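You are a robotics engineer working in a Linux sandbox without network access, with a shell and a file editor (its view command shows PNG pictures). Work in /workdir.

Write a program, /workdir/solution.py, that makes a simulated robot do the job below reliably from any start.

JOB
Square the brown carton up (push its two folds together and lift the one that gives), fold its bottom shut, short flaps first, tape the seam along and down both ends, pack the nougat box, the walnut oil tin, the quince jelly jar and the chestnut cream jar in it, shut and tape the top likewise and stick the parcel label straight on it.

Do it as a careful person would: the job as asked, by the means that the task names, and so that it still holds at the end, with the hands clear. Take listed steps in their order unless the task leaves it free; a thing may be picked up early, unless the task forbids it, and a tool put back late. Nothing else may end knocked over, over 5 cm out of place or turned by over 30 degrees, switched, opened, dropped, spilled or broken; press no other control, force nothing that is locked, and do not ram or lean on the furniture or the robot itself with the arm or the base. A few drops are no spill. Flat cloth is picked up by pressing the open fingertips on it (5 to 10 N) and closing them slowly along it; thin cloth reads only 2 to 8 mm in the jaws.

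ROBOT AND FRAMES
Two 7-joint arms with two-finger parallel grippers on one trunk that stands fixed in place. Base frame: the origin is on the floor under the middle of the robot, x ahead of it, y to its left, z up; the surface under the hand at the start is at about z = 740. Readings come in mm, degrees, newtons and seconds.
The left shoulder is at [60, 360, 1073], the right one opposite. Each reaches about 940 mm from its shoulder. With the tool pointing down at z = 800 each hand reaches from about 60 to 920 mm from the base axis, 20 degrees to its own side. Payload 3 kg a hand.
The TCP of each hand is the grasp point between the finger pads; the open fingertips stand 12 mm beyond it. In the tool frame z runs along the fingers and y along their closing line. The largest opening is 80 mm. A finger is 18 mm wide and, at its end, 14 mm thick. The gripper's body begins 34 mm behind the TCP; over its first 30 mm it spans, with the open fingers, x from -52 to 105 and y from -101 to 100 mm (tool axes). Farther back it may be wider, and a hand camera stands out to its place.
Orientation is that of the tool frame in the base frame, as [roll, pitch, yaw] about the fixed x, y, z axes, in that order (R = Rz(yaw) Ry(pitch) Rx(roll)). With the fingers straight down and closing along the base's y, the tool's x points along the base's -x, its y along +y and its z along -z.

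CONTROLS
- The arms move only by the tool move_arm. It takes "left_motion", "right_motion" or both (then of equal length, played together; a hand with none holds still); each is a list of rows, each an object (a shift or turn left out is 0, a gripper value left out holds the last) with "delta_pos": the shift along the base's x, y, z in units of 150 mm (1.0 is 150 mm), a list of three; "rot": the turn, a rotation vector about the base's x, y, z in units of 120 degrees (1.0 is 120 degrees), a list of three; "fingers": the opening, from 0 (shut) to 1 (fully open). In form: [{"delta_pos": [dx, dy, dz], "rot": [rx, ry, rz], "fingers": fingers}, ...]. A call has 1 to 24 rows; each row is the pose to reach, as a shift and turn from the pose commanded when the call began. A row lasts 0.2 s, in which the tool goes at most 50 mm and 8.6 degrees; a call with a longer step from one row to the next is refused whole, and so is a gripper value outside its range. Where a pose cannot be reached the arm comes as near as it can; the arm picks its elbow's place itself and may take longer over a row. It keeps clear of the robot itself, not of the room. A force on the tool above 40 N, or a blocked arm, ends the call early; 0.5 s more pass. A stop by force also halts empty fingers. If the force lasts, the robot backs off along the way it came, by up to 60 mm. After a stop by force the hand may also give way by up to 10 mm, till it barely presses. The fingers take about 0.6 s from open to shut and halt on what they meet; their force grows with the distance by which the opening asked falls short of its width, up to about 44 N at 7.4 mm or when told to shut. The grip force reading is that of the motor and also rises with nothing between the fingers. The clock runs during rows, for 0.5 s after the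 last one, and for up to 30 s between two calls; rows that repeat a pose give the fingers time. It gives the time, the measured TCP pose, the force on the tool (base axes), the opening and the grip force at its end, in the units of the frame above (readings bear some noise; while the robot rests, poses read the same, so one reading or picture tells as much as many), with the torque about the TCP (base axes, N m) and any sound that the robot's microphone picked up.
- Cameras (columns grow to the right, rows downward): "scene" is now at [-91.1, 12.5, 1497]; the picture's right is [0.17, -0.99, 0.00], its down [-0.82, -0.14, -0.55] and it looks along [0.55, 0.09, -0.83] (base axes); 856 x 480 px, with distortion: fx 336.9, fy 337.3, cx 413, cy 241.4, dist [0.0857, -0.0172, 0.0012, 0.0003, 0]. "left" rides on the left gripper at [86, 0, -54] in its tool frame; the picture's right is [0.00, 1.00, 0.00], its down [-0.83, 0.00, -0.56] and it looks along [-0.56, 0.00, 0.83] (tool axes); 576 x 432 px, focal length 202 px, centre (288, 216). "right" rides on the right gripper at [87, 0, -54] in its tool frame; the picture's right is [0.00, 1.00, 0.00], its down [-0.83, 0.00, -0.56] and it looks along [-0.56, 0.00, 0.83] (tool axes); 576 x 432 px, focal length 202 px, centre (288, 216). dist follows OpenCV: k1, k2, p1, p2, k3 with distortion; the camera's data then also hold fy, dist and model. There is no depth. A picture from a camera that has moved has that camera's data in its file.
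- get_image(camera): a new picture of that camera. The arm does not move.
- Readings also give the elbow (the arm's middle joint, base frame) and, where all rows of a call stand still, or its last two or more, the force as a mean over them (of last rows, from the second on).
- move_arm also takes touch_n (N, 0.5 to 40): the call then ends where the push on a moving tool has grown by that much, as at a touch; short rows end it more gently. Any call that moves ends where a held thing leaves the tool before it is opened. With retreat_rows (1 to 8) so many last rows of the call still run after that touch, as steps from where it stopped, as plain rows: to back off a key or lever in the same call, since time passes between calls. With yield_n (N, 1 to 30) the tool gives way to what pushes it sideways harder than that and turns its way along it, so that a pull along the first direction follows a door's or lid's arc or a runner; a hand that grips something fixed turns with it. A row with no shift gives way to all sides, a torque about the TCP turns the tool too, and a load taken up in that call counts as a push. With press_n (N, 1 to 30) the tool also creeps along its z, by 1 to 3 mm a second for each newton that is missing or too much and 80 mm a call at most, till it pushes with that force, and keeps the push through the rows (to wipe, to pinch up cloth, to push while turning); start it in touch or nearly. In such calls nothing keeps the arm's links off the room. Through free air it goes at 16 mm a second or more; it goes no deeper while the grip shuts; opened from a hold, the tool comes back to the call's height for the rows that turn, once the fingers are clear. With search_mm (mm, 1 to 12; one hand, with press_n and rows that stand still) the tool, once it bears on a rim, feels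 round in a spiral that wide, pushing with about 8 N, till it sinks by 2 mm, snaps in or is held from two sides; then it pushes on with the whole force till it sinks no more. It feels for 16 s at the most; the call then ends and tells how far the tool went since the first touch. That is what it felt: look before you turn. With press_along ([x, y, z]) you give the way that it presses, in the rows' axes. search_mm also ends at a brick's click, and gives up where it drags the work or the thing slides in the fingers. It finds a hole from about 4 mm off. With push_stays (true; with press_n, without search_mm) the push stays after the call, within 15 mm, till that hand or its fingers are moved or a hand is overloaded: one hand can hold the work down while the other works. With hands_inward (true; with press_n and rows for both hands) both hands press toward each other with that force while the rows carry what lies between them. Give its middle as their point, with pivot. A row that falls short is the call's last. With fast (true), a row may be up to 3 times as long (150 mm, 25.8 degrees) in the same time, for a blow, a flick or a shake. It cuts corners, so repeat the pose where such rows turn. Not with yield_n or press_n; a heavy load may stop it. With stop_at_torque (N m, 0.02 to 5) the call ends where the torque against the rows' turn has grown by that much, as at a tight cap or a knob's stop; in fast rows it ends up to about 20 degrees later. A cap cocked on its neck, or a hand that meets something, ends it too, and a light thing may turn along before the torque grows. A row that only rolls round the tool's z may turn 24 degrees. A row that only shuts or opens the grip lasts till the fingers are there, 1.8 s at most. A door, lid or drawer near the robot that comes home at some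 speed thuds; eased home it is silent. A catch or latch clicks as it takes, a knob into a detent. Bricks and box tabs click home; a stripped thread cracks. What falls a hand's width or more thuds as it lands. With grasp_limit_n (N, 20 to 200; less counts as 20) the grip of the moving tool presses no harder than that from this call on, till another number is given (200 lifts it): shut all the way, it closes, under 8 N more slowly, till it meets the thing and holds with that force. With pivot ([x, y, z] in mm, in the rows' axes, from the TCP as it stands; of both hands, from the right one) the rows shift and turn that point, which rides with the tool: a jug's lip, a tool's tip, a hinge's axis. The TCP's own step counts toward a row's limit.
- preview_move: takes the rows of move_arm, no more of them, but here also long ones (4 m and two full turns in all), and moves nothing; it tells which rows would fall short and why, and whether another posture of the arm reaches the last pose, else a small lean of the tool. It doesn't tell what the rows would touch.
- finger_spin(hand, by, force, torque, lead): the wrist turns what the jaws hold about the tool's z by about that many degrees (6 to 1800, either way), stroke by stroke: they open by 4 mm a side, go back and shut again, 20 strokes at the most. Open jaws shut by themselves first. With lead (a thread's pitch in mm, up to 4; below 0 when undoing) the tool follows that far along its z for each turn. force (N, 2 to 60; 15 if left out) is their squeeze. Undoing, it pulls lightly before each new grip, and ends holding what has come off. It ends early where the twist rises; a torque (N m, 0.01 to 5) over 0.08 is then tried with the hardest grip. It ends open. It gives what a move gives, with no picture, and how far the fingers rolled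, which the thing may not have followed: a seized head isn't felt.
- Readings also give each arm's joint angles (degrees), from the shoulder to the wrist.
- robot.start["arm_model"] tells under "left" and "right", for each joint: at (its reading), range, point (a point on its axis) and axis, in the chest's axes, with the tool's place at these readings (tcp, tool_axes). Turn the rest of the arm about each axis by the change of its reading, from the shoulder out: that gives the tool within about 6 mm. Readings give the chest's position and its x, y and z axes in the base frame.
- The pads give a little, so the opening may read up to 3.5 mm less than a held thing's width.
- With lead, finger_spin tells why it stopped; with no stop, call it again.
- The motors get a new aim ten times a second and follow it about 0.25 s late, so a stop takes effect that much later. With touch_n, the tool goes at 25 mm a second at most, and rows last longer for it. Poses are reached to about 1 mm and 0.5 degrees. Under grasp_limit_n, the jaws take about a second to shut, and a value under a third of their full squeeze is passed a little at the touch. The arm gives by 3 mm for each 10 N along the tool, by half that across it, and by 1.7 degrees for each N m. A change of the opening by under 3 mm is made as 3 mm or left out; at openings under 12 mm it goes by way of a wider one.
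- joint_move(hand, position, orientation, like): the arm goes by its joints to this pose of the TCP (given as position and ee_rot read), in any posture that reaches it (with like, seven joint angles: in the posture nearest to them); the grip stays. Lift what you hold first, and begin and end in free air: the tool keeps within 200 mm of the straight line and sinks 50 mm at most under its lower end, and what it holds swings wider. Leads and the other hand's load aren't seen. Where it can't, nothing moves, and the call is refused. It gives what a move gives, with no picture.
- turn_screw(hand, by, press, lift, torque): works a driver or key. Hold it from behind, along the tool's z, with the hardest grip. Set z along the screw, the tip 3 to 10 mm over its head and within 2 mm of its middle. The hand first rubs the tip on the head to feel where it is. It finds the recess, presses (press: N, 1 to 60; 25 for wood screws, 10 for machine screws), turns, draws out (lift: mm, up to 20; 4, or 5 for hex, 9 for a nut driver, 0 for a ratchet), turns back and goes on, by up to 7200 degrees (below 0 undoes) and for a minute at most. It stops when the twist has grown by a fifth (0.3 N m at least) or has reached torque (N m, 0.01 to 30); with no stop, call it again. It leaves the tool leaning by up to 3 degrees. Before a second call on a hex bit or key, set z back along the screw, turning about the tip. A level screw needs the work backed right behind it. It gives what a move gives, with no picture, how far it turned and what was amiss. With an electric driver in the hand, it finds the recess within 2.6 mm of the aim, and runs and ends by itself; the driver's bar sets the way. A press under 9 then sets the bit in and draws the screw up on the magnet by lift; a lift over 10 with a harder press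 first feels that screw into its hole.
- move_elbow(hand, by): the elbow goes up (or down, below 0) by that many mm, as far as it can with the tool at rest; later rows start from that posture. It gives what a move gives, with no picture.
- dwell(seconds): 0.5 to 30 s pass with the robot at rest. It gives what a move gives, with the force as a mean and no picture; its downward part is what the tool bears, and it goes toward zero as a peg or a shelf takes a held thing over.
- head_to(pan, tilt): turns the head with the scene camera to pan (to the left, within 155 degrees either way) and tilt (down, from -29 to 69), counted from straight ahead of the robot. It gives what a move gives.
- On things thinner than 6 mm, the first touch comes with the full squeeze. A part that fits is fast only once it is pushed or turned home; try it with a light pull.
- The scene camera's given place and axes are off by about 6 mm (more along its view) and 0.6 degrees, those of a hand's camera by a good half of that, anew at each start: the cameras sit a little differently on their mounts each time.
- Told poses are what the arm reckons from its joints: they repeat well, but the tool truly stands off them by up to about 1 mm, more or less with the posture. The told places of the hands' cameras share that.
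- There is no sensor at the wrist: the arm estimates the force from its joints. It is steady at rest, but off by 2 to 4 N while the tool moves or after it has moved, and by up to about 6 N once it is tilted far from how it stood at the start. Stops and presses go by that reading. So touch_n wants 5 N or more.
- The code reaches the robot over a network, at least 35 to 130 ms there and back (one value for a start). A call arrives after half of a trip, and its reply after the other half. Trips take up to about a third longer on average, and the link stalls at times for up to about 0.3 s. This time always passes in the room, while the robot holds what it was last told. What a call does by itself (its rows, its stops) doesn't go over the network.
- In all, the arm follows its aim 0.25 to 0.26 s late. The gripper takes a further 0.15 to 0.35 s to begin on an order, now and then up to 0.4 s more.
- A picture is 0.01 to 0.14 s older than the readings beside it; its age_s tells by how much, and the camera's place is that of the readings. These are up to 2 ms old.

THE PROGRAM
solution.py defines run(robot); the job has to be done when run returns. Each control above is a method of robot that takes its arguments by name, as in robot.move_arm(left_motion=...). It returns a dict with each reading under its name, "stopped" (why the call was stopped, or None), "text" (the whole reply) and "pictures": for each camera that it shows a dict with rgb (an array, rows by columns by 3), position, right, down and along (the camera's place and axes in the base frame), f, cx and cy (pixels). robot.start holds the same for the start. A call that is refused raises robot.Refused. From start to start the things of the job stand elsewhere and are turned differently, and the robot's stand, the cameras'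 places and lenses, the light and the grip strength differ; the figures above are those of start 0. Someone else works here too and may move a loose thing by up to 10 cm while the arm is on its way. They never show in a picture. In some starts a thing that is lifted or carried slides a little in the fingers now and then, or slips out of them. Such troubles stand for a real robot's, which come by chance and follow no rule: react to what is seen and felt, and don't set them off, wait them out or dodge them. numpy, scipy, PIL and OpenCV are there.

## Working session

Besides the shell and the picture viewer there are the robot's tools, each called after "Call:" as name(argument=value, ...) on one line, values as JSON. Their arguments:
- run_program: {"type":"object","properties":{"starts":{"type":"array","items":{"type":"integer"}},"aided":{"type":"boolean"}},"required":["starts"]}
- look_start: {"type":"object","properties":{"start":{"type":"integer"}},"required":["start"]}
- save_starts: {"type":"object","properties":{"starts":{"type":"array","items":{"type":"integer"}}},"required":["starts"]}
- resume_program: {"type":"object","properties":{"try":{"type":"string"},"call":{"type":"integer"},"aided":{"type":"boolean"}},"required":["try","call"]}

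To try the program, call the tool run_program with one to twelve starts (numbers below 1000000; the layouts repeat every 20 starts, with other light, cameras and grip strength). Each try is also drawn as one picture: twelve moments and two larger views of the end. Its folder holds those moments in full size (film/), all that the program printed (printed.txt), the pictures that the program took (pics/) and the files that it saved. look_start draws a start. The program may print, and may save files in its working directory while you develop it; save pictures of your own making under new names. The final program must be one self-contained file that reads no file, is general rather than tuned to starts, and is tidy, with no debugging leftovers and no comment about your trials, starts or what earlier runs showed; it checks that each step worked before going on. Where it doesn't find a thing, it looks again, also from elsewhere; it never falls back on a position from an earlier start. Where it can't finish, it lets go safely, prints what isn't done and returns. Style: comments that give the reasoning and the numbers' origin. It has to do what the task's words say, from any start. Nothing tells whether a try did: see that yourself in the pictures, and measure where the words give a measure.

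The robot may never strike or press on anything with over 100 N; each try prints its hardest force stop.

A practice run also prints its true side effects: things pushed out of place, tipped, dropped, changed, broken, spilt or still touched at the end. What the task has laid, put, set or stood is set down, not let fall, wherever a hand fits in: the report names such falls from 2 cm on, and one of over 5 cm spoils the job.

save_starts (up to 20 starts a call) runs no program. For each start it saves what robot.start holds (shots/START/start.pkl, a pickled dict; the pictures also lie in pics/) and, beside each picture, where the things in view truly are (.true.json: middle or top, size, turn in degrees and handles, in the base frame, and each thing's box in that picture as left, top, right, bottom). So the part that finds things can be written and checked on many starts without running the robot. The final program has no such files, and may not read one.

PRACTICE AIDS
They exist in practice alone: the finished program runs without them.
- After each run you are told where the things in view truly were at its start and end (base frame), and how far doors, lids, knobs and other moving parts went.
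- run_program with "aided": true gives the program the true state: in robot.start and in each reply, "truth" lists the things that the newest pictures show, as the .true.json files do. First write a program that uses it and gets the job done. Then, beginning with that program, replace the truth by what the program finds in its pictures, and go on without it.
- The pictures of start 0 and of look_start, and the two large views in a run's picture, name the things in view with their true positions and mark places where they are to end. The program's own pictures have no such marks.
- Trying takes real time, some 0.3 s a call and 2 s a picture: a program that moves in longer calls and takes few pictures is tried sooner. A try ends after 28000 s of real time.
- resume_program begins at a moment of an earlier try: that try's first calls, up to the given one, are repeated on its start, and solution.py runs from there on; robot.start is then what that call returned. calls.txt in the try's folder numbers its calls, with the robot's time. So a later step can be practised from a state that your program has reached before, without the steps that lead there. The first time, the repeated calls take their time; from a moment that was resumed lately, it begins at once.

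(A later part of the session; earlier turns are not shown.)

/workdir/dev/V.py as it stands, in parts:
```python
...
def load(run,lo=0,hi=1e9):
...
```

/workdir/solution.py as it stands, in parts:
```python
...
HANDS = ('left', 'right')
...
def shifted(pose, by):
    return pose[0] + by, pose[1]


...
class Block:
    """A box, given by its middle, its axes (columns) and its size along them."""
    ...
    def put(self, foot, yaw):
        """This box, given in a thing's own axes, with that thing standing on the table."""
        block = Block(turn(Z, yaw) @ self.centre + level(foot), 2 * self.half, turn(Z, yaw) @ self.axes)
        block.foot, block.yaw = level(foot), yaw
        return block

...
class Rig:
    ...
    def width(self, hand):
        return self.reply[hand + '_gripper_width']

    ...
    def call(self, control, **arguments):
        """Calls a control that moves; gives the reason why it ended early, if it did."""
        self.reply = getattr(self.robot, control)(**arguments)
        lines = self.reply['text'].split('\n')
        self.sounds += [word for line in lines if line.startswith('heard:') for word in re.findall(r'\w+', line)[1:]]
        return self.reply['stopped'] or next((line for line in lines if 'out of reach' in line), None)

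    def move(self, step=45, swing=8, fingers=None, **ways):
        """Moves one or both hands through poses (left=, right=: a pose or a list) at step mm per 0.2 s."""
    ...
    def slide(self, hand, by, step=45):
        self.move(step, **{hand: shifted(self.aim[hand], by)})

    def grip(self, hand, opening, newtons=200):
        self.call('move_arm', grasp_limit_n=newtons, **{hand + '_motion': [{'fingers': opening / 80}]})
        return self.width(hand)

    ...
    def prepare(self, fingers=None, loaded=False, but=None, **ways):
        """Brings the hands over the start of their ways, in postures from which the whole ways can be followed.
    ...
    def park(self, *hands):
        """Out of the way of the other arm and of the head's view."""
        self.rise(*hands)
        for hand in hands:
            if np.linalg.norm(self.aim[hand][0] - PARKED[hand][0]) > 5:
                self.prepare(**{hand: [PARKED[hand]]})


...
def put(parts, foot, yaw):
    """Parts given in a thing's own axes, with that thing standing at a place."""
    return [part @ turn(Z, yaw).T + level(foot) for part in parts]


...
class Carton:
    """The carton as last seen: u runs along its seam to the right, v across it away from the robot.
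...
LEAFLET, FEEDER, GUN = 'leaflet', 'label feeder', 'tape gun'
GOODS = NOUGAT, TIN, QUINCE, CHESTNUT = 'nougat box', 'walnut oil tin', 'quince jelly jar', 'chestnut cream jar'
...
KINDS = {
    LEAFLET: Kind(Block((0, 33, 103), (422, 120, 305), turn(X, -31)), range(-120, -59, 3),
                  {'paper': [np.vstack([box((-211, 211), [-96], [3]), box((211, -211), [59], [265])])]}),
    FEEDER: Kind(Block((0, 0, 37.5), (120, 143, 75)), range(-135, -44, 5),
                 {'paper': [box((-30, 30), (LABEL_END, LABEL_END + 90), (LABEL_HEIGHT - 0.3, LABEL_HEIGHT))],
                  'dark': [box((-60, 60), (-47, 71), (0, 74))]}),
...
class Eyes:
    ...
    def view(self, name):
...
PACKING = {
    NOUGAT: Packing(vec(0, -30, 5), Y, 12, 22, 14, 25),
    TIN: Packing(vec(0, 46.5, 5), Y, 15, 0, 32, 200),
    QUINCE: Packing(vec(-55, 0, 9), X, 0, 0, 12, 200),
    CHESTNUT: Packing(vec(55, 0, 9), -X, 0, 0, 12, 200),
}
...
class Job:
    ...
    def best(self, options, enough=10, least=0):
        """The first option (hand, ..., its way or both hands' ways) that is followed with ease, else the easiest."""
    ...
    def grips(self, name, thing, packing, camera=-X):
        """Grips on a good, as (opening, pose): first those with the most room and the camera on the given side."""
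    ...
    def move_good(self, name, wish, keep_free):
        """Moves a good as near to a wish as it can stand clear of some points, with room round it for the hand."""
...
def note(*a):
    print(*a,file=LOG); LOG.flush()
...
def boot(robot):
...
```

```bash
cd /workdir && tail -c +29001 src/d_job.py; cat dev/aid.py dev/rs dev/show dev/filt.py dev/dd dev/V.py
```

```text
        before, after = normals * np.linalg.solve(normals @ normals.T + 0.02 * np.eye(2),
                                                  normals @ (foot - carton.foot))[:, None]
        turns = round((carton.yaw + by + 60) / 180)         # the walls are named anew as the back comes to the front
        self.expected = [carton.but(foot=carton.foot + before + after, yaw=carton.yaw + by - 180 * turns,
                                    flaps=np.roll(carton.flaps, 2 * turns))]
        note('  stroke', carton.foot, carton.yaw, by, normal)

        def stroke(start, camera):
            def at(share, gap, moved):
                out = heading(start + by * share)
                R = leaning(out * camera, out, 10)
                return place(carton.top - Z * 32 + moved + out * (half + gap), R, tip(R, 0, -out))

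            return ([at(0, 20, Z * 80), at(0, 20, 0), at(0, -1.5, 0)] + [at(s, -1.5, before) for s in np.linspace(0, 1, 7)]
                    + [at(1, gap, before + after + Z * up) for gap, up in ((-1.5, 0), (14, 0), (14, 80))])

        # Once the top is shut, the right hand's camera may also stand in over it.
        options = [{'left': stroke(normal, 1), 'right': stroke(normal + 180, camera)}
                   for camera in ((-1, 1) if min(carton.flaps) > 75 else (1,))]
        ways, = self.best((ways,) for ways in options if rig.room(ways['right'], hand_points(80)) > 3)
        rig.prepare(fingers=80, **ways)
        for first, last, step in ((0, 1, 45), (1, 2, 12), (2, 3, 4), (3, 4, 10), (4, 7, 10), (7, 10, 10), (10, 11, 10), (11, 13, 20)):
            rig.move(step=step, swing=4, **{hand: poses[first:last] for hand, poses in ways.items()})
            tr(rig, 'shift %d' % last)

    @staticmethod
    def roller_at(carton, grip, out, up, tilt=35):
        """The hand that holds the roller so far right of the seam's middle and above it, the gun tilted back."""
        axes = turn(carton.v, tilt) @ np.column_stack([-Z, carton.u, -carton.v])
        return compose(place(carton.top + carton.u * out + Z * up, axes, ROLLER), grip)

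    def strip_way(self, carton, grip=WORK_GRIP):
        spots = [(220, 120), (150, -TAB), (126, -TAB), (126, 12), (110, 12, 15), (-25, 12, 15), (-5, 112, 25), (220, 120)]
        return [self.roller_at(carton, grip, *spot) for spot in spots]

    def tape(self):
        """Two strips that overlap in the middle; each runs up an end wall and along the seam."""
        # The right arm, so near its own shoulder, needs the seam turned a little to the left.
        also = [self.gun_home] if self.carton.shut_below else []
        x = self.carton.foot[0]
        foot = self.free_place(vec(x, np.interp(x, [380, 460], [-100, -170])), CIRCLE, FOOTING * 0.9, also=also)
        foot = self.carton.foot if foot is None else foot
        ways = [(yaw, self.strip_way(self.carton.but(foot=(x, foot[1]), yaw=yaw)))
                for yaw in (-60, -50, -70, -40)]
        self.rig.park('left')
        yaw = self.best(('right', yaw, way) for yaw, way in ways
                        if self.rig.room(way, load_points(KINDS[GUN].body, WORK_GRIP), GUN) > 0)[1]
        note('tape at', foot, yaw)

        def go_on(carton):
            top, u, v = carton.top, carton.u, carton.v
            if strips and not self.eyes.taped(self.eyes.views, top - u * 45, top - u * 105, v):
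                return self.shift(carton, foot, yaw - 180)
            if abs(carton.yaw - yaw) > 6:
                return self.shift(carton, foot, yaw)
            self.lay_strip(carton)
            edge = top + u * (HALF_LONG + CARD)
            views = self.eyes.glance('right', edge + u * 60 + Z * 95, u)
            if self.eyes.taped(views, top, edge - u * 8, v) and self.eyes.taped(views, edge - Z * 8, edge - Z * 42, v):
                strips.append(carton)

        strips = []
        self.achieve('tape the seam', lambda c: len(strips) == 2, go_on, tries=11)

    def hold_shut(self, carton):
        """The open left hand presses both long flaps down at the left end, one after the other."""
        rig, u, v = self.rig, carton.u, carton.v
        R, spot = leaning(u, -u, 25), carton.top - u * 80
        rolled = turn(u, 14) @ R
        way = [place(spot + v * (78 - 76 * sind(a) + CARD * cosd(a)) + Z * (76 * cosd(a) + up), rolled,
                     (-9, 40 * np.sign(rolled[:, 1] @ v), 12)) for a, up in ((28, 21), (28, -16), (46, -12))]
        way += [place(spot + Z * 25, R, EDGE), place(spot, R, EDGE)]
        rig.prepare(fingers=80, left=way)
        rig.move(left=way[0])
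        rig.move(left=way[1:], step=5, swing=3)
        rig.slide('left', -Z * 7, step=2)                   # the arm gives: this is about 12 N
        tr(rig, 'hold')

    def lay_strip(self, carton):
        rig, u = self.rig, carton.u
        self.expected = [carton.but(flaps=[90] * 4)]
        rig.park('right')
        self.hold_shut(carton)
        try:
            pick = self.take(GUN, lambda gun: ('right', 60, [compose((gun.foot, turn(Z, gun.yaw)), WORK_GRIP)]))[2][0]
            lying = self.eyes.gun_in_hand(WORK_GRIP)
            rig.slide('right', Z * 30, step=8)
            rig.move(right=at_height(pick, 1000), step=20)
            rig.prepare(loaded=True, but=GUN, right=self.strip_way(carton))
            rig.move(right=self.strip_way(carton)[0], step=25)
            grip = slipped(WORK_GRIP, self.eyes.gun_in_hand(WORK_GRIP) - lying)
            gun_truth(rig, grip)

            def at(*spot):
                return self.roller_at(carton, grip, *spot)

            # Tape is laid wherever the roller presses with 4 N or more, so both faces are found by touch.
            rig.move(right=at(150, -TAB), step=20)
            rig.move(right=at(132, -TAB), step=5)
            wall = 132 - (rig.feel('right', -u, 5, 17) or 13) - 1
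            note('  wall', wall)
            rig.move(right=at(wall, -4), step=4)
            rig.move(right=[at(132, -2), at(130, 20), at(108, 20, 15)], step=6)
            top = 20 - (rig.feel('right', -Z, 6, 17) or 13)
            note('  top', top)
            rig.move(right=at(-25, top, 15), step=5)
            gun_truth(rig, grip)
            rig.move(right=at(-5, 112, 25), step=15)        # the tape parts as the gun is lifted
            rig.move(right=at(220, 120), step=25)
            rig.slide('left', Z * 25, step=8)
            rig.rise('left')
            pose = compose(compose(pick, inverse(WORK_GRIP)), grip)
            rig.prepare(loaded=True, but=GUN, right=[pose])
            self.set_gun_down(pose, grip)
        except Trouble:
            self.rescue_gun(WORK_GRIP)
            raise

    # --------------------------------------------------------------------------------------------- turning over

    def turn_over(self):
        def go_on(carton):
            if not carton.lying and (abs(carton.yaw + 90) > 8 or abs(carton.foot[1] - self.station[1]) > 15):
                self.shift(carton, self.station, -90)
            else:
                self.roll(carton)

        self.choose_station()
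        self.achieve('turn the carton over', lambda c: c.shut_below and not c.lying, go_on, tries=7)

    @staticmethod
    def rolling_way(carton, after, hand, ahead):
        """A finger's back presses on an end wall; at 48 degrees the hand's body clears the carton.

        It presses off the middle, to keep the hand off the table. The carton that is still open leans to the right,
        so it is taken near the top, and higher on the right: the squeeze then holds it square.
        """
        u, side = carton.u, 1 if hand == 'right' else -1
        leans = carton.lying and not carton.shut_below
        up = 42 if leans else 25 * carton.lying
        contact = Z * (up + 3 * side * leans) - carton.v * 34
        square = carton.but(skew=90, foot=carton.foot + u * up * cosd(carton.skew) * leans)
        sag = Z * (HALF_SHORT + up) * (1 - sind(carton.skew)) * leans
        was, will = square.middle[2] - TABLE, after.middle[2] - TABLE + 2 * carton.lying

        def at(angle, squeeze, lift):
            R = turn(u, ahead - angle) @ leaning(-carton.v, u * side, 48)
            middle = square.foot + (after.foot - square.foot) * angle / 90 + Z * (
                was * cosd(angle) + will * sind(angle) + lift)
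            return place(middle + turn(u, -angle) @ contact + u * side * (113.5 - squeeze), R, tip(R, 80, -u * side))

        return ([shifted(at(0, gap, 0), -sag) for gap in (-25, -3)] + [at(0, 5, 0)]
                + [at(a, 5, 5) for a in range(0, 91, 10)] + [at(90, 5, 0), at(90, -20, 0)])

    def roll(self, carton):
        """Squeezes the end walls between both hands and rolls the top away by a quarter turn, on to the station."""
        rig = self.rig
        after = carton.but(foot=self.station, lying=not carton.lying, shut_below=carton.shut_below or not carton.lying,
                           flaps=[0] * 4)
        self.expected = [after]
        ways = {}
        for hand, aheads in (('left', (45, 35, 25, 55)), ('right', (30, 20, 40, 50))):
            options = [(hand, ahead, self.rolling_way(carton, after, hand, ahead)) for ahead in aheads]
            ways[hand] = self.best((option for option in options if rig.room(option[2], hand_points(80)) > 3), 6)[2]
        rig.prepare(fingers=80, **ways)
        for first, last, step in ((0, 1, 45), (1, 2, 8), (2, 4, 2), (4, 13, 12), (13, 14, 3), (14, 15, 6)):
            rig.move(step=step, swing=5, **{hand: poses[first:last] for hand, poses in ways.items()})
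            tr(rig, 'roll %d' % last)

    # -------------------------------------------------------------------------------------------------- packing

    def set_long_flaps(self, low, high, outward):
        """Brings the long flaps between two angles. They spring back by 20 degrees, or by half of a wide bend."""
        def wrong(carton):
            return [side for side in ('back', 'front') if not low < carton.flap(side) < high]

        def plan(carton, sides, hand, lean):
            """The other hand's hold on a short flap, and this hand's ways along the long ones."""
            end, ways = carton.u * (1 if hand == 'right' else -1), []
            for side in sides:
                out, angle = carton.wall(side)[2], carton.flap(side)
                R = turn(carton.u, 12 * (side == 'back')) @ leaning(end, end, 15)         # away from the leaflet
                if angle >= high:                           # the fingertips push on its inner face
                    way = [place(carton.on_flap(side, a, 58, 0) + end * 50 + Z * 2, R, tip(R, 0, out - Z))
                           for a in np.linspace(angle + 16, outward, 12)]
                else:                                       # the fingers' back pushes on its free edge
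                    way = [place(carton.on_flap(side, a) + end * 50 - Z * 14, R, tip(R, 0, -out - Z))
                           for a in np.linspace(angle, 8, 8)]
                    way.insert(0, shifted(way[0], out * 14))
                ways.append([at_height(way[0], 1000), shifted(way[0], Z * 50)] + way)
            hold = carton.middle - end * 111.7 + Z * 113, leaning(-carton.v, -carton.v, lean)
            whole = [shifted(ways[0][0], end * 170)] + sum(ways, [])
            return hand, hold, ways, {hand: whole, HANDS[hand == 'left']: [hold] * len(whole)}

        def bend(carton):
            rig = self.rig
            rig.park(*HANDS)
            plans = [plan(carton, wrong(carton)[:count], hand, lean) for count in range(len(wrong(carton)), 0, -1)
                     for hand, lean in (('right', 20), ('left', 0), ('right', 0), ('left', -15))]
            hand, hold, ways, both = self.best((p for p in plans if rig.room(p[-1][p[0]], hand_points(0)) > 3), 9)
            holder, aside = HANDS[hand == 'left'], both[hand][0]
            bent = np.isin(SIDES, wrong(carton)[:len(ways)])
            self.expected = [carton.but(flaps=np.where(bent, outward / 2 + 1, carton.flaps))]
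            rig.prepare(fingers=0, **both)
            rig.grip(holder, 30)
            rig.move(**{holder: shifted(hold, Z * 40)})
            rig.move(step=10, **{holder: hold})
            rig.grip(holder, 0)
            rig.slide(holder, -Z * 4, step=2)               # pressed down, the carton stays in place
            for way in ways:
                rig.move(**{hand: way[:2]})
                rig.move(step=15, **{hand: way[2]})
                rig.move(step=8, **{hand: way[3:]})
                tr(rig, 'bent')
                rig.move(step=15, **{hand: way[-2::-1]})
            rig.move(**{hand: aside})
            rig.move(step=2, **{holder: hold})
            rig.grip(holder, 30)

        self.achieve('bend the long flaps', lambda c: not wrong(c), bend, tries=5)

    def pack(self):
        self.set_long_flaps(-90, -35, outward=-100)         # spread, so that the hand's body gets down to the rim
        for name in GOODS:
            self.achieve(f'pack the {name}', lambda c: name in self.packed, lambda c: self.stow(c, name), tries=6)
        self.set_long_flaps(-32, 1, outward=-30)            # long flaps that lean in would jam the short ones

    def stowing_ways(self, name, thing):
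        """Ways (hand, opening, poses) from a grip on a good to its place; it enters nearer the carton's middle."""
        carton, packing = self.carton, PACKING[name]
        axes = turn(Z, carton.yaw)
        camera = axes @ packing.camera
        for far_round, hand, (opening, grip) in product((0, 1), HANDS, self.grips(name, thing, packing, camera)[:6]):
            end = (carton.foot + axes @ packing.slot + camera * packing.offset + Z * (grip[0][2] - TABLE),
                   leaning(camera, -camera, packing.lean))
            entry = shifted(end, -axes @ unit(level(packing.slot, 0)) * (2 if name == TIN else 7))
            way = swings(at_height(grip, 1000), at_height(entry, 1000))[far_round]
            if self.rig.room(way, hand_points(opening)) > 10:
                yield hand, opening, [grip] + way + [shifted(entry, Z * 110), shifted(entry, Z * 20), end]

    def stow(self, carton, name):
        """Packs a good; if it is hemmed in or too far off for that, it first comes nearer."""
        for good in GOODS:
            if good not in self.packed:
                self.eyes.find(good, self.eyes.views)
        self.rig.park(*HANDS)
        try:
            self.carry(name, lambda thing: self.best(self.stowing_ways(name, thing), least=4 * (self.attempt < 2)))
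        except Cramped:
            return self.set_aside(name, carton.foot - carton.u * 280, carton.block().points(25))
        self.packed.add(name)
        del self.things[name]
        good_truth(self.rig, carton, name)

    # ------------------------------------------------------------------------------------------------ labelling

    def label(self):
        def labelled(carton):
            shape = {'paper': [box((-45, 45), (-30, 30), carton.top[2] - TABLE + vec(0, 0.5))]}
            foot, yaw, score = search(self.eyes.views, shape, carton.foot, 90, carton.yaw + np.arange(-30, 31, 3))
            note('  label', turn(Z, -carton.yaw) @ (foot - carton.foot), yaw - carton.yaw, round(score, 2))
            return score > 0.4

        self.achieve('stick the label on', labelled, self.stick_label)

    def stick_label(self, carton):
        """The left hand draws the label off the feeder and lays it along the front flap; the right one presses it."""
        rig, u = self.rig, carton.u
        rig.park('right')
        feeder = self.things[FEEDER]
        feeder = self.eyes.find(FEEDER, self.eyes.glance('left', level(feeder.foot - X * 70, 940), -X))
        into = heading(feeder.yaw + 90)

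        def drawing(askew):
            """The hand may come askew in the label's plane, where its own base is in the way."""
            pinch = place(feeder.foot + into * (LABEL_END + 16 + askew / 15) + Z * (LABEL_HEIGHT + 6),
                          frame(into * cosd(35) - Z * sind(35), np.cross(into, Z)) @ turn(Y, askew))
            return [shifted(pinch, Z * 10 - into * 50), pinch, shifted(pinch, Z * 36 - into * 90)]

        _, askew, draw = self.best((('left', askew, drawing(askew)) for askew in (0, -25, -38)), 8)
        rig.prepare(fingers=50, but=FEEDER, left=draw)
        rig.move(left=draw[0])
        rig.move(left=draw[1], step=8)
        rig.grip('left', 0)
        label_truth(rig, 'pinched')
        rig.move(left=draw[2], step=5)
        label_truth(rig, 'drawn')

        def held(middle, along, up):
            return place(middle + u * (along + askew / 4) + Z * up,
                         frame(u * cosd(48) - Z * sind(48), -carton.v) @ turn(Y, askew))

        def laying(middle):
            spots = (-13, 120), (-13, 66), (-13, 52), (-17, 46), (-21, 40), (-48, 40), (-68, 45), (-130, 80), (-130, 160)
            return [held(middle, *spot) for spot in spots]

        def dab(along):
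            rig.move(right=place(middle + u * along + Z * 20, leaning(u, u, 25), (9, 0, 12)))
            rig.slide('right', -Z * 16, step=6)
            rig.feel('right', -Z, 8, 12)

        middles = [carton.top + carton.v * side for side in (-37, 37)]    # of a long flap, as the leaflet shows it
        _, middle, lay = self.best((('left', middle, laying(middle)) for middle in middles), 6)
        rig.prepare(left=lay)
        rig.move(left=lay[0], step=25)
        rig.move(left=lay[1], step=12)
        rig.move(left=lay[2:5], step=4)
        label_truth(rig, 'laid')
        start = place(middle + u * 150 + Z * 100, leaning(u, u, 25))
        rig.prepare(fingers=14, right=[start, shifted(start, -u * 112 - Z * 100)])
        rig.move(right=start)
        dab(38)
        rig.grip('left', 16)
        rig.move(left=lay[5:7], step=4)
        rig.move(left=lay[7:], step=15)
        rig.park('left')
        for along in (12, -14, -38):
            rig.slide('right', Z * 20, step=10)
            dab(along)
        rig.slide('right', Z * 40, step=10)
        label_truth(rig, 'dabbed')

    def tidy_up(self):
        self.back_off()
        if self.gun_home is not None:
            self.rig.park('left')
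            self.move_gun([(self.gun_home.foot, self.gun_home.yaw)])
        self.rig.park(*HANDS)

    def steps(self):
        return [('find everything and make room', self.survey), ('square the carton up', self.square_up),
                ('fold the bottom', self.fold), ('tape the bottom', self.tape), ('turn the carton over', self.turn_over),
                ('pack the goods', self.pack), ('fold the top', self.fold), ('tape the top', self.tape),
                ('stick the label on', self.label)]

# ---- development aids
import pickle, time, traceback, warnings, base64
warnings.filterwarnings('ignore')
np.set_printoptions(precision=1,suppress=True,linewidth=200)
LOG=open('log.txt','w'); KNOWN={}; DATA=[]; RESUME=None; ROBOT=[None]
def note(*a):
    print(*a,file=LOG); LOG.flush()
def truth(rep):
    t=rep.get('truth') or []
    if isinstance(t,dict): t=t['things']
    return {x['name']:x for x in t}
def true_carton(like):
    """the true carton in the stance of like"""
    g=lambda n:vec(*KNOWN['brown carton'+n]['centre'])
    l,r,f,k=g(' left wall'),g(' right wall'),g(''),g(' back wall'); mid=(l+r+f+k)/4
    u=heading(KNOWN['brown carton']['yaw']); u=u if u@like.u>0 else -u
    c=like.but(foot=mid,yaw=like.yaw+wrap(bearing(u)-like.yaw)); skew=KNOWN['brown carton left wall']['now']
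    flaps=[]
    for side in SIDES:
        m,_,out,_,h=c.but(skew=skew).wall(side); p=m+c.axes[:,2]*(h+20)
        n=min((n for n in KNOWN if n.endswith(' flap')),key=lambda n:np.linalg.norm(vec(*KNOWN[n]['centre'])-p))
        flaps.append(KNOWN[n]['now'])
    return c.but(skew=skew,flaps=flaps)
def versus(eyes,name,got):
    try:
        if name=='carton':
            t=true_carton(got); return 'ERR',(got.foot-t.foot)[:2],round(got.yaw-t.yaw,1),round(got.skew-t.skew,1),got.flaps-t.flaps
        t=KNOWN[{'tape gun':'red tape gun'}.get(name,name)]; p=vec(*t['centre'][:2])
        if name==FEEDER: p=p-heading(t['yaw']+90)[:2]*12.4
        return 'ERR',got[:2]-p,0 if 'jar' in name else round(wrap(got[2]-t['yaw'],180),1)
    except KeyError: return ()
class Counted:
    def __init__(s,r,n=0): s.r=r; s.n=n; s.start=r.start; s.Refused=r.Refused; KNOWN.update(truth(r.start))
    def __getattr__(s,k):
        def f(**kw):
            out=getattr(s.r,k)(**kw); s.n+=1; s.last=out; T=truth(out)
            for n,t in T.items():
                if n in KNOWN and 'carton' not in n and np.linalg.norm(vec(*t['centre'])-KNOWN[n]['centre'])>12 and abs(t['centre'][2]-KNOWN[n]['centre'][2])<2 and t['foot_top_z'][0]<742: note('  MOVED #%d'%s.n,n,KNOWN[n]['centre'],t['centre'])
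            KNOWN.update(T)
            for l in out['text'].split('\n'):
                if l.startswith('heard') and not re.fullmatch(r'heard:( rip,?)+',l): note('  #%d'%s.n,l[:80])
            if out.get('stopped'): note('  #%d STOP'%s.n,out['stopped'][:150])
            return out
        return f
_view=Eyes.view
def _saving(self,name):
    v=_view(self,name); p=self.rig.robot.last['pictures'][name]
    DATA.append(dict(n=self.rig.robot.n,name=name,told=v.told,error=v.error.copy(),tone=self.table_tones[name],clear=np.packbits(v.clear>0.5),truth=pickle.dumps(KNOWN),pic={k:x for k,x in p.items() if k!='rgb'}))
    with open('views.pkl','ab') as f: pickle.dump(DATA[-1],f)
    return v
Eyes.view=_saving
def tr(rig,tag=''):
    f=KNOWN.get('brown carton'); fl=' / '.join(' '.join('%s%.0f'%(s[0],KNOWN['brown carton %s %s flap'%(s,end)]['now']) for s in SIDES) for end in('bottom','top')) if f else ''
    note('   ',tag,'#%d'%rig.robot.n,f and (KNOWN['brown carton left wall']['now'],f['centre'],f['yaw'],f['tilt']),fl,'L',rig.force('left').round(),'R',rig.force('right').round())

def gun_truth(rig,grip):
    g=KNOWN.get('red tape gun')
    if g:
        p,R=compose(rig.pose('right'),inverse(grip)); c,h=(R.T@(vec(*x)-p)-Z*29 for x in(g['centre'],g['handles'][0]))
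        note('    gun in hand: centre err',c,'roller side err %.1f'%(c[2]+(c[2]-h[2])*141.5/93),rig.force('right').round())
def good_truth(rig,carton,name):
    g=KNOWN.get(name)
    if g: note('    packed',name,turn(Z,-carton.yaw)@(vec(*g['centre'])-carton.foot),g['yaw'],g['tilt'],g['foot_top_z'])
def label_truth(rig,tag):
    l=KNOWN.get('parcel label')
    if l: note('    label',tag,l['centre'],l['yaw'],l['tilt'],l['foot_top_z'],rig.force('left').round())
def save_job(job,k):
    e=job.eyes; B=lambda b:b and dict(b.__dict__)
    pickle.dump(dict(n=job.rig.robot.n,k=k,start={a:b for a,b in job.rig.robot.first.items() if a not in('pictures','truth')},things={n:B(b) for n,b in job.things.items()},
        table=B(e.table),errors=e.errors,tones=e.table_tones,mounts=e.mounts,home=B(job.gun_home),station=job.station,packed=job.packed,known=KNOWN,
        carton={n:getattr(job.carton,n) for n in('foot','yaw','lying','shut_below','skew','flaps')}),open('ck_%d.pkl'%k,'wb'))
def boot(robot):
    r=Counted(robot); r.first=robot.start
    if not RESUME: return Job(r),0
    S=pickle.loads(base64.b64decode(RESUME)); r.n=S['n']; r.first=S['start']; KNOWN.update(S['known'])
    def B(d):
        b=Block.__new__(Block); b.__dict__.update(d); return b
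    r.start={**S['start'],**r.dwell(seconds=.5)}; r.start['arm_model']=S['start']['arm_model']
    r.start['pictures']={h:dict(position=X,right=X,down=Y,along=Z) for h in HANDS}
    job=Job(r); e=job.eyes; job.things.update({n:B(d) for n,d in S['things'].items()})
    e.table,e.errors,e.table_tones,e.mounts=B(S['table']),S['errors'],S['tones'],S['mounts']
    job.gun_home,job.station,job.packed,job.carton=B(S['home']),S['station'],S['packed'],Carton(**S['carton'])
    if CALL:
        r.get_image(camera='scene')
        r.n=CALL+1; job.carton=true_carton(job.carton.but(**STANCE))
    for n in FIX: t=KNOWN[n]; job.things[n]=KINDS[n].body.put(t['centre'],t['yaw'])
    job.carton=e.carton(job.carton)
    return job,S['k']
UNTIL=99; CALL=0; STANCE={}; FIX=[]
def run(robot):
    t0=time.time(); job=None
    try:
        job,first=boot(robot)
        for k,(what,step) in enumerate(job.steps()):
            if k<first: continue
            if k>=UNTIL: return
            note('==',k,what,'#%d'%job.rig.robot.n,'%.0fs'%(time.time()-t0)); step(); save_job(job,k+1)
        job.tidy_up(); note('DONE #%d'%job.rig.robot.n,'%.0fs'%(time.time()-t0),job.rig.reply.get('t'))
    except Trouble as e: note('GAVE UP',e)
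    except Exception: note(traceback.format_exc()[-900:])
#!/usr/bin/env python3
# rs [TRYDIR STEP] [until=K] : builds the development solution.py, optionally resuming from a checkpoint
import sys,glob,pickle,base64,os
os.chdir('/workdir')
s=''.join(open(f).read() for f in sorted(glob.glob('src/[a-d]_*.py'))+['dev/aid.py'])
a=[x for x in sys.argv[1:] if '=' not in x]
for x in sys.argv[1:]:
    if '=' in x: s+='\n%s=%s\n'%(x.split("=")[0].upper(),x.split("=",1)[1])
if a:
    d=sorted(glob.glob('runs/%s*'%a[0]))[0]; raw=open(f'{d}/ck_{a[1]}.pkl','rb').read()
    s+='\nRESUME=%r\n'%base64.b64encode(raw); print(os.path.basename(d),'call',pickle.loads(raw)['n'])
open('solution.py','w').write(s); compile(s,'solution.py','exec')
#!/bin/bash
# show [run prefix] : a run's log, without the routine lines
cd /workdir; for d in $(ls -d runs/${1:-$(ls runs | tail -1 | cut -c1-3)}*); do echo "## $d"; python3 dev/filt.py $d/log.txt; done
import sys,re
# prints what is out of the ordinary; -v keeps the traces
V='-v' in sys.argv; act=None
for l in open(sys.argv[1]):
    if l.startswith(('  plan','  stroke','  hub','  edge','calib','station','tape at','    tape')) and not V: continue
    m=re.match(r'  (check|spot) .*\] ([\d.-]+) ([\d.]+)(?: ERR \[(.*)\] (\S+))?',l)
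    if m:
        err=max(abs(float(x)) for x in m[4].split()) if m[4] else 0; sure=.42 if m[1]=='check' else .3
        ok=float(m[2])>=sure and float(m[3])>=sure-.1
        if (ok and err<8 and abs(float(m[5] or 0))<8) or (m[1]=='check' and not ok and err<8): continue
    m=re.match(r'  best \d+ (\d+)',l)
    if m and (int(m[1])>4 or int(m[1])==0) and not V: continue
    m=re.match(r'  carton .*\] ([\d.-]+) ([\d.]+)(?: ERR \[(.*)\] (\S+) (\S+) \[(.*)\])?',l)
    if m and not V:
        if min(float(m[1]),float(m[2]))>.65 and (not m[3] or (max(abs(float(x)) for x in m[3].split())<3 and abs(float(m[4]))<1.5 and abs(float(m[5]))<2 and max(abs(float(x)) for x in m[6].split())<16)): continue
    if not V:
        if re.match(r'    .*#\d+ \(.* L \[',l):
            f=[abs(float(x)) for g in re.findall(r'[LR] \[(.*?)\]',l) for x in g.split()]
            if max(f)<20: continue
        m=re.match(r'    gun in hand.*side err (\S+)',l)
        if m and abs(float(m[1]))<5: continue
        m=re.match(r'  (wall|top) (\S+)',l)
        if m and (115<float(m[2])<124 or 5<float(m[2])<11): continue
        if re.match(r'  (took tape gun 2[12]|#\d+ heard: snap$|pushed|took (quince|chest|waln|noug))',l): continue
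        if l.startswith('ACT'):
            a=' '.join(l.split()[1:-2]); print(('%s %s'%(a,l.split()[-1]) if a!=act else l.split()[-1]),end='; '); act=a; continue
    print(re.sub(r'(?<=\S) +',' ',l.rstrip()).replace('stopped in row','row').replace('(the readings are from after the stop); the commanded pose is now the measured one','').replace('f0 r-0 b0 l0','-').replace('.0,',',').replace('.0]',']').replace('. ',' ')[:200])
#!/bin/bash
cd /workdir; dev/rs; export OMP_NUM_THREADS=1; a=(); b=(); i=0; for s in "$@"; do if ((i++%2)); then b+=($s); else a+=($s); fi; done
(python3 dev/dry.py ${a[@]} > /tmp/d1 2>&1 & python3 dev/dry.py ${b[@]} > /tmp/d2 2>&1; wait); cat /tmp/d1 /tmp/d2 | cut -c1-900
"""load the views of a run: views(run) -> list of (record, View)"""
import os,sys,glob,pickle
os.makedirs('/tmp/w',exist_ok=True); os.chdir('/tmp/w')
exec(open('/workdir/solution.py').read().split('\nRESUME=b')[0])
from PIL import Image
note=lambda *a:print(*a)
def load(run,lo=0,hi=1e9):
    d=sorted(glob.glob('/workdir/runs/%s*'%run))[0]; out=[]; f=open(d+'/views.pkl','rb'); pics=sorted(glob.glob(d+'/pics/*.png'),key=lambda p:int(os.path.basename(p).split('_')[0]))
    recs=[]
    while True:
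        try: recs.append(pickle.load(f))
        except EOFError: break
    for r,p in zip(recs[::-1],pics[::-1]):
        if not lo<=r['n']<=hi: continue
        assert r['name'] in p,(r['n'],p)
        v=View(r['name'],dict(r['pic'],rgb=np.array(Image.open(p).convert('RGB'))),r['told'],r['error'])
        v.clear=np.unpackbits(r['clear'])[:v.clear.size].reshape(v.clear.shape).astype(np.float32); v.tones-=np.float32(r['tone']); v.n=r['n']; v.truth=pickle.loads(r['truth']); v.file=p
        out.append(v)
    return out[::-1]
def crop(v,p,r=40,k=4,colour=None,parts=None):
    c=v.project(np.array([p]))[0]; M=np.float32([[k,0,k*(r-c[0])],[0,k,k*(r-c[1])]])
    im=cv2.warpAffine(v.rgb,M,(2*r*k,2*r*k),flags=cv2.INTER_CUBIC).clip(0,255).astype(np.uint8)
    for part in parts or []:
        q=v.project(part)*k+M[:,2]; cv2.polylines(im,[cv2.convexHull(np.int32(q))],True,(0,255,255),1)
    cv2.putText(im,'%s %s'%(getattr(v,'n',''),v.name),(2,12),0,.4,(255,255,255))
    if colour: im=np.vstack([im,np.repeat((cv2.warpAffine(v.mask(colour)*(.3+.7*v.clear),M,(2*r*k,2*r*k))*255).astype(np.uint8)[...,None],3,2)])
    return im
def sheet(ims,name='a',cols=6):
    ims=list(ims)
    while len(ims)%cols and len(ims)>cols: ims.append(ims[0]*0)
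    Image.fromarray(np.vstack([np.hstack(ims[i:i+cols]) for i in range(0,len(ims),cols)])).save('/workdir/v/%s.png'%name)
import json
def start_views(n):
    s=pickle.load(open(f'/workdir/shots/{n}/start.pkl','rb')); T={}
    class R:
        start=s
        def dwell(r,**k): return s
        def get_image(r,camera): return s
    e=Eyes(Rig(R())); V=[_view(e,c) for c in CAMERAS]
    for f in glob.glob(f'/workdir/shots/{n}/pics/*.true.json'):
        t=json.load(open(f)); T.update({x['name']:x for x in (t['things'] if isinstance(t,dict) else t)})
    return e,V,T
```

```bash
cd /workdir && ls runs | tail -8; grep -n "== 5" runs/086_start19*/log.txt; awk '/== 5/,/== 6/' runs/086_start19*/log.txt | grep -v "check\|plan" | cut -c1-220 | head -70; sed -n 645,662p runs/086_start19*/calls.txt | cut -c1-260
```

```text
081_start6
082_start6
083_start6
084_start6
085_start6
086_start1
086_start19
086_start4
419:== 5 pack the goods #588 1104s
== 5 pack the goods #588 1104s
ACT bend the long flaps bend #588
  best 1 11
    bent #603 (89.7, [537.0, -232.0, 794.0], 90.0, 91) f90 r90 b90 l90 / f1 r-0 b-104 l-0 L [ 1. -1.  6.] R [-0.  1.  8.]
    bent #607 (89.7, [536.0, -230.0, 792.0], 89.0, 90) f90 r90 b90 l90 / f-98 r-0 b-52 l-0 L [-2. -1.  5.] R [-5. -2.  9.]
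  carton [ 614.8 -228.4  -90.6   90.5  -51.3   -0.   -50.7   -1.6] 0.76 0.76 ERR [1.5 1.1] 0.4 0.8 [-2.3 -0.   1.4 -1.4]
     #621 (89.7, [536.0, -229.0, 794.0], 89.0, 90) f90 r90 b90 l90 / f-49 r-0 b-52 l-0 L [ 0. -1. -0.] R [-2.  0. -0.]
ACT pack the nougat box <lambda> #621
  spot nougat box [626.3 191.3  56.3] 0.85 1.0 ERR [-1.7 -0.7] 0.3
  spot walnut oil tin [671.3 289.6 131.5] 0.69 0.8 ERR [ 1.3 -0.4] -4.5
  spot quince jelly jar [562.2 265.4  -0.2] 0.66 0.67 ERR [-0.8  0.4] 0
  spot chestnut cream jar [603.9 356.   -0.2] 0.85 1.0 ERR [-1.1 -2. ] 0
  best 0 0
  aside nougat box
  best 0 0
  best 1 23
  slide [ -28.4 -139.7    0. ]
  spot nougat box [626.2 191.5  56.2] 0.84 1.0 ERR [-1.8 -0.5] 0.2
  MOVED #637 nougat box [628.0, 192.0, 756.0] [600.0, 52.0, 756.0]
  carton [ 614.7 -228.6  -90.6   90.5  -51.5    0.8  -50.4   -1.3] 0.76 0.73 ERR [1.5 0.9] 0.4 0.8 [-2.5  0.8  1.7 -1.1]
     #647 (89.7, [536.0, -229.0, 794.0], 89.0, 90) f90 r90 b90 l90 / f-49 r-0 b-52 l-0 L [-0. -0.  0.] R [-0. -0. -1.]
ACT pack the nougat box <lambda> #647
  spot nougat box [599.5  53.   55.8] 0.67 0.77 ERR [-0.5  0. ] -0.2
  spot walnut oil tin [671.4 289.6 131.2] 0.69 0.77 ERR [ 1.4 -0.4] -4.8
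  spot quince jelly jar [562.1 265.8  -0.2] 0.66 0.65 ERR [-0.9  0.8] 0
  spot chestnut cream jar [603.6 356.   -0.1] 0.85 1.0 ERR [-1.4 -2. ] 0
  best 3 18
  spot nougat box [601.5  54.2  55.6] 0.32 0.39 ERR [1.5 1.2] -0.4
  #656 heard: crack
  took nougat box 40.0 [-0.  1. -1.]
  carried nougat box [ 0.  1. -2.] [744.0, 779.0]
    packed nougat box [ -0.2 -32.8  21. ] 180.0 0 [743.0, 778.0]
  carton [ 614.  -228.2  -90.5   90.2  -53.4   -0.7  -47.7   -2.9] 0.76 0.77 ERR [1.3 1.3] 0.5 0.5 [-4.5 -0.7  4.4 -2.7]
     #671 (89.7, [536.0, -229.0, 792.0], 89.0, 90) f90 r90 b90 l90 / f-49 r-0 b-52 l-0 L [-0. -1.  0.] R [-0. -1. -1.]
ACT pack the walnut oil tin <lambda> #671
  spot walnut oil tin [670.8 289.6 133.3] 0.69 0.84 ERR [ 0.8 -0.4] -2.7
  spot quince jelly jar [562.1 265.3  -0.2] 0.65 0.67 ERR [-0.9  0.3] 0
  spot chestnut cream jar [603.7 355.8  -0. ] 0.85 1.0 ERR [-1.3 -2.2] 0
  best 12 0
  aside walnut oil tin
  best 1 20
  spot walnut oil tin [669.9 288.6 137.2] 0.54 0.64 ERR [-0.1 -1.4] 1.2
  took walnut oil tin 35.8 [-1.  0.  1.]
  carried walnut oil tin [ 0. -1. -0.] [740.0, 807.0]
  carton [ 614.2 -228.3  -90.7   90.5  -53.6    0.1  -47.9   -2. ] 0.76 0.76 ERR [1.4 1.2] 0.3 0.8 [-4.7  0.1  4.2 -1.8]
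     #697 (89.7, [536.0, -229.0, 792.0], 89.0, 90) f90 r90 b90 l90 / f-49 r-0 b-52 l-0 L [ 0. -3.  0.] R [-0.  0. -1.]
ACT pack the walnut oil tin <lambda> #697
  spot walnut oil tin [799.9 384.6 288. ] 0.02 0.0 ERR [183.9 332.6] -25.0
  spot walnut oil tin [617.4  53.3 133.6] 0.44 0.56 ERR [1.4 1.3] 0.6
  spot quince jelly jar [562.7 266.   -0.2] 0.66 0.65 ERR [-0.3  1. ] 0
  spot chestnut cream jar [603.6 356.2  -0.1] 0.85 1.0 ERR [-1.4 -1.8] 0
  best 4 16
  spot walnut oil tin [616.9  51.  133.8] 0.48 0.64 ERR [ 0.9 -1. ] 0.8
  took walnut oil tin 36.0 [-0. -0.  1.]
  carried walnut oil tin [-2.  2.  0.] [744.0, 812.0]
    packed walnut oil tin [ 0.1 44.8 37. ] 179.0 0 [744.0, 811.0]
  carton [ 614.5 -228.5  -90.6   90.2  -51.8    0.2  -51.2   -0.7] 0.74 0.74 ERR [1.2 1. ] 0.4 0.5 [-2.9  0.2  1.  -0.5]
     #721 (89.7, [536.0, -229.0, 794.0], 89.0, 90) f90 r90 b90 l90 / f-49 r-0 b-52 l-0 L [ 0. -1.  0.] R [-2.  0. -0.]
ACT pack the quince jelly jar <lambda> #721
  spot quince jelly jar [562.2 265.7  -0.2] 0.65 0.62 ERR [-0.8  0.7] 0
  spot chestnut cream jar [603.5 355.7  -0.1] 0.85 1.0 ERR [-1.5 -2.3] 0
  best 24 0
  aside quince jelly jar
  best 1 24
  spot quince jelly jar [560.5 264.4   0.7] 0.81 0.72 ERR [-2.5 -0.6] 0
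  took quince jelly jar 43.1 [-2. -2.  0.]
  carried quince jelly jar [ 0. -0.  1.] [740.0, 803.0]
  carton [ 614.2 -228.4  -90.6   90.4  -51.2    0.6  -50.4   -1.5] 0.74 0.75 ERR [0.9 1.1] 0.4 0.7 [-2.3  0.6  1.8 -1.3]
     #745 (89.7, [536.0, -229.0, 794.0], 89.0, 90) f90 r90 b90 l90 / f-49 r-0 b-52 l-0 L [ 0. -0.  1.] R [-0. -0. -1.]
ACT pack the quince jelly jar <lambda> #745
645 1254.6 s get_image
646 1255.8 s dwell
647 1255.9 s get_image
648 1261.2 s joint_move
649 1262.8 s move_arm
650 1268.7 s joint_move
651 1270.2 s move_arm
652 1272.3 s move_arm
653 1273.5 s dwell
654 1273.6 s get_image
655 1275.5 s move_arm
656 1277.3 s move_arm
657 1278.7 s move_arm
658 1283.7 s move_arm
659 1286.1 s move_arm
660 1288.0 s move_arm
661 1289.2 s move_arm
662 1291.0 s move_arm
```

```bash
cd /workdir && grep -H "took nougat" runs/*/log.txt | cut -c1-150; grep -H "crack" runs/*/log.txt; ls runs/086_start19*/ ; cat runs/086_start19*/printed.txt | head -30; grep -rl "nougat" runs/086_start19*/ --include=*.txt --include=*.json | head -5
```

```text
runs/084_start6/log.txt:  took nougat box 43.0 [-1.  1.  0.]
runs/086_start19/log.txt:  took nougat box 40.0 [-0.  1. -1.]
runs/086_start4/log.txt:  took nougat box 42.5 [-2.  2.  2.]
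runs/086_start19/log.txt:  #656 heard: crack
calls.txt
ck_1.pkl
ck_2.pkl
ck_3.pkl
ck_4.pkl
ck_5.pkl
ck_6.pkl
ck_7.pkl
ck_8.pkl
film
film.png
log.txt
pics
printed.txt
solution.py
views.pkl
While trying to stick the label on: the left arm finds no way to this step
While trying to stick the label on: stopped in row 5 (left hand): the held thing left the tool; the commanded pose is now the measured one
While trying to stick the label on: the label feeder is nowhere to be seen
runs/086_start19/log.txt
```

```bash
cd /workdir && ls shots | head -30; python3 - <<'E'
import json,glob
f=glob.glob('/workdir/shots/19/pics/*scene*.true.json')[0]
t=json.load(open(f))
for x in (t['things'] if isinstance(t,dict) else t):
    if 'carton' not in x['name']: print(x)
E
```

```text
0
1
10
11
12
13
14
15
16
17
18
19
2
3
4
5
6
7
8
9
{'name': 'nougat box', 'centre': [628.0, 192.0, 757.0], 'size': [85.0, 45.0, 34.0], 'yaw': -124.0, 'tilt': 0, 'foot_top_z': [740.0, 774.0], 'box': [348, 235, 376, 259]}
{'name': 'walnut oil tin', 'centre': [710.0, -11.0, 773.0], 'size': [52.0, 36.0, 67.0], 'yaw': 135.0, 'tilt': 0, 'foot_top_z': [740.0, 807.0], 'box': [413, 218, 429, 239]}
{'name': 'quince jelly jar', 'centre': [561.0, 6.0, 771.0], 'size': [52.0, 52.0, 62.0], 'yaw': -175.0, 'tilt': 0, 'foot_top_z': [740.0, 802.0], 'box': [408, 248, 424, 269]}
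{'name': 'chestnut cream jar', 'centre': [623.0, 78.0, 771.0], 'size': [52.0, 52.0, 62.0], 'yaw': 85.0, 'tilt': 0, 'foot_top_z': [740.0, 802.0], 'box': [387, 234, 403, 256]}
{'name': 'parcel label', 'centre': [737.0, 149.0, 815.0], 'size': [60.0, 90.0, 0.0], 'yaw': -97.0, 'tilt': 0, 'foot_top_z': [814.0, 816.0], 'box': [366, 205, 387, 223]}
{'name': 'label feeder', 'centre': [774.0, 144.0, 777.0], 'size': [120.0, 118.0, 75.0], 'yaw': -97.0, 'tilt': 0, 'foot_top_z': [740.0, 815.0], 'box': [360, 197, 398, 232]}
```

```bash
cd /workdir && cat > dev/t_grip.py <<'E'

def run(robot):
    try:
        job,_=boot(robot); rig=job.rig
        rig.park(*HANDS); rig.call('head_to',pan=-12,tilt=52); job.eyes.view('scene')
        for n in GOODS+(FEEDER,):
            t=KNOWN[n]; job.things[n]=KINDS[n].body.put(t['centre'],t['yaw'])
        job.carton=Carton((500,-600),-90,True,skew=2); job.eyes.table=Block((0,0,0),(720,1400,2000)).put((700,-200),0)
        thing=job.things[NOUGAT]
        G=job.grips(NOUGAT,thing,PACKING[NOUGAT])
        if not G:
            job.eyes.spot=lambda *a,**k:True
            try: job.move_good(NOUGAT,thing.foot-X*150,np.zeros((1,3)))
            except Trouble as e: note(e)
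            job.eyes.view('scene'); t=KNOWN[NOUGAT]; thing=job.things[NOUGAT]=KINDS[NOUGAT].body.put(t['centre'],t['yaw'])
            G=job.grips(NOUGAT,thing,PACKING[NOUGAT])
        hand,op,way=job.best((h,o,[g]) for (o,g),h in product(G,HANDS))
        rig.prepare(fingers=op,but=NOUGAT,**{hand:way}); rig.move(**{hand:shifted(way[0],Z*50)}); rig.move(step=15,**{hand:way[0]})
        for o,n in((44.5,20),(44,20),(43.5,20),(43,20),(0,20),(0,25),(0,30)):
            rig.grip(hand,o,n); a=(rig.width(hand),rig.reply[hand+'_grasp_force'])
            try:
                rig.slide(hand,Z*30,10); job.eyes.view(hand); t=KNOWN[NOUGAT]; rig.slide(hand,-Z*30,10)
            except Trouble as e: note(e)
            note(o,n,a,rig.width(hand),rig.reply[hand+'_grasp_force'],t['foot_top_z'],t['tilt'])
            rig.grip(hand,60)
    except Exception: note(traceback.format_exc()[-900:])
E
dev/rs; cat dev/t_grip.py >> solution.py
```

```text
(no output)
```

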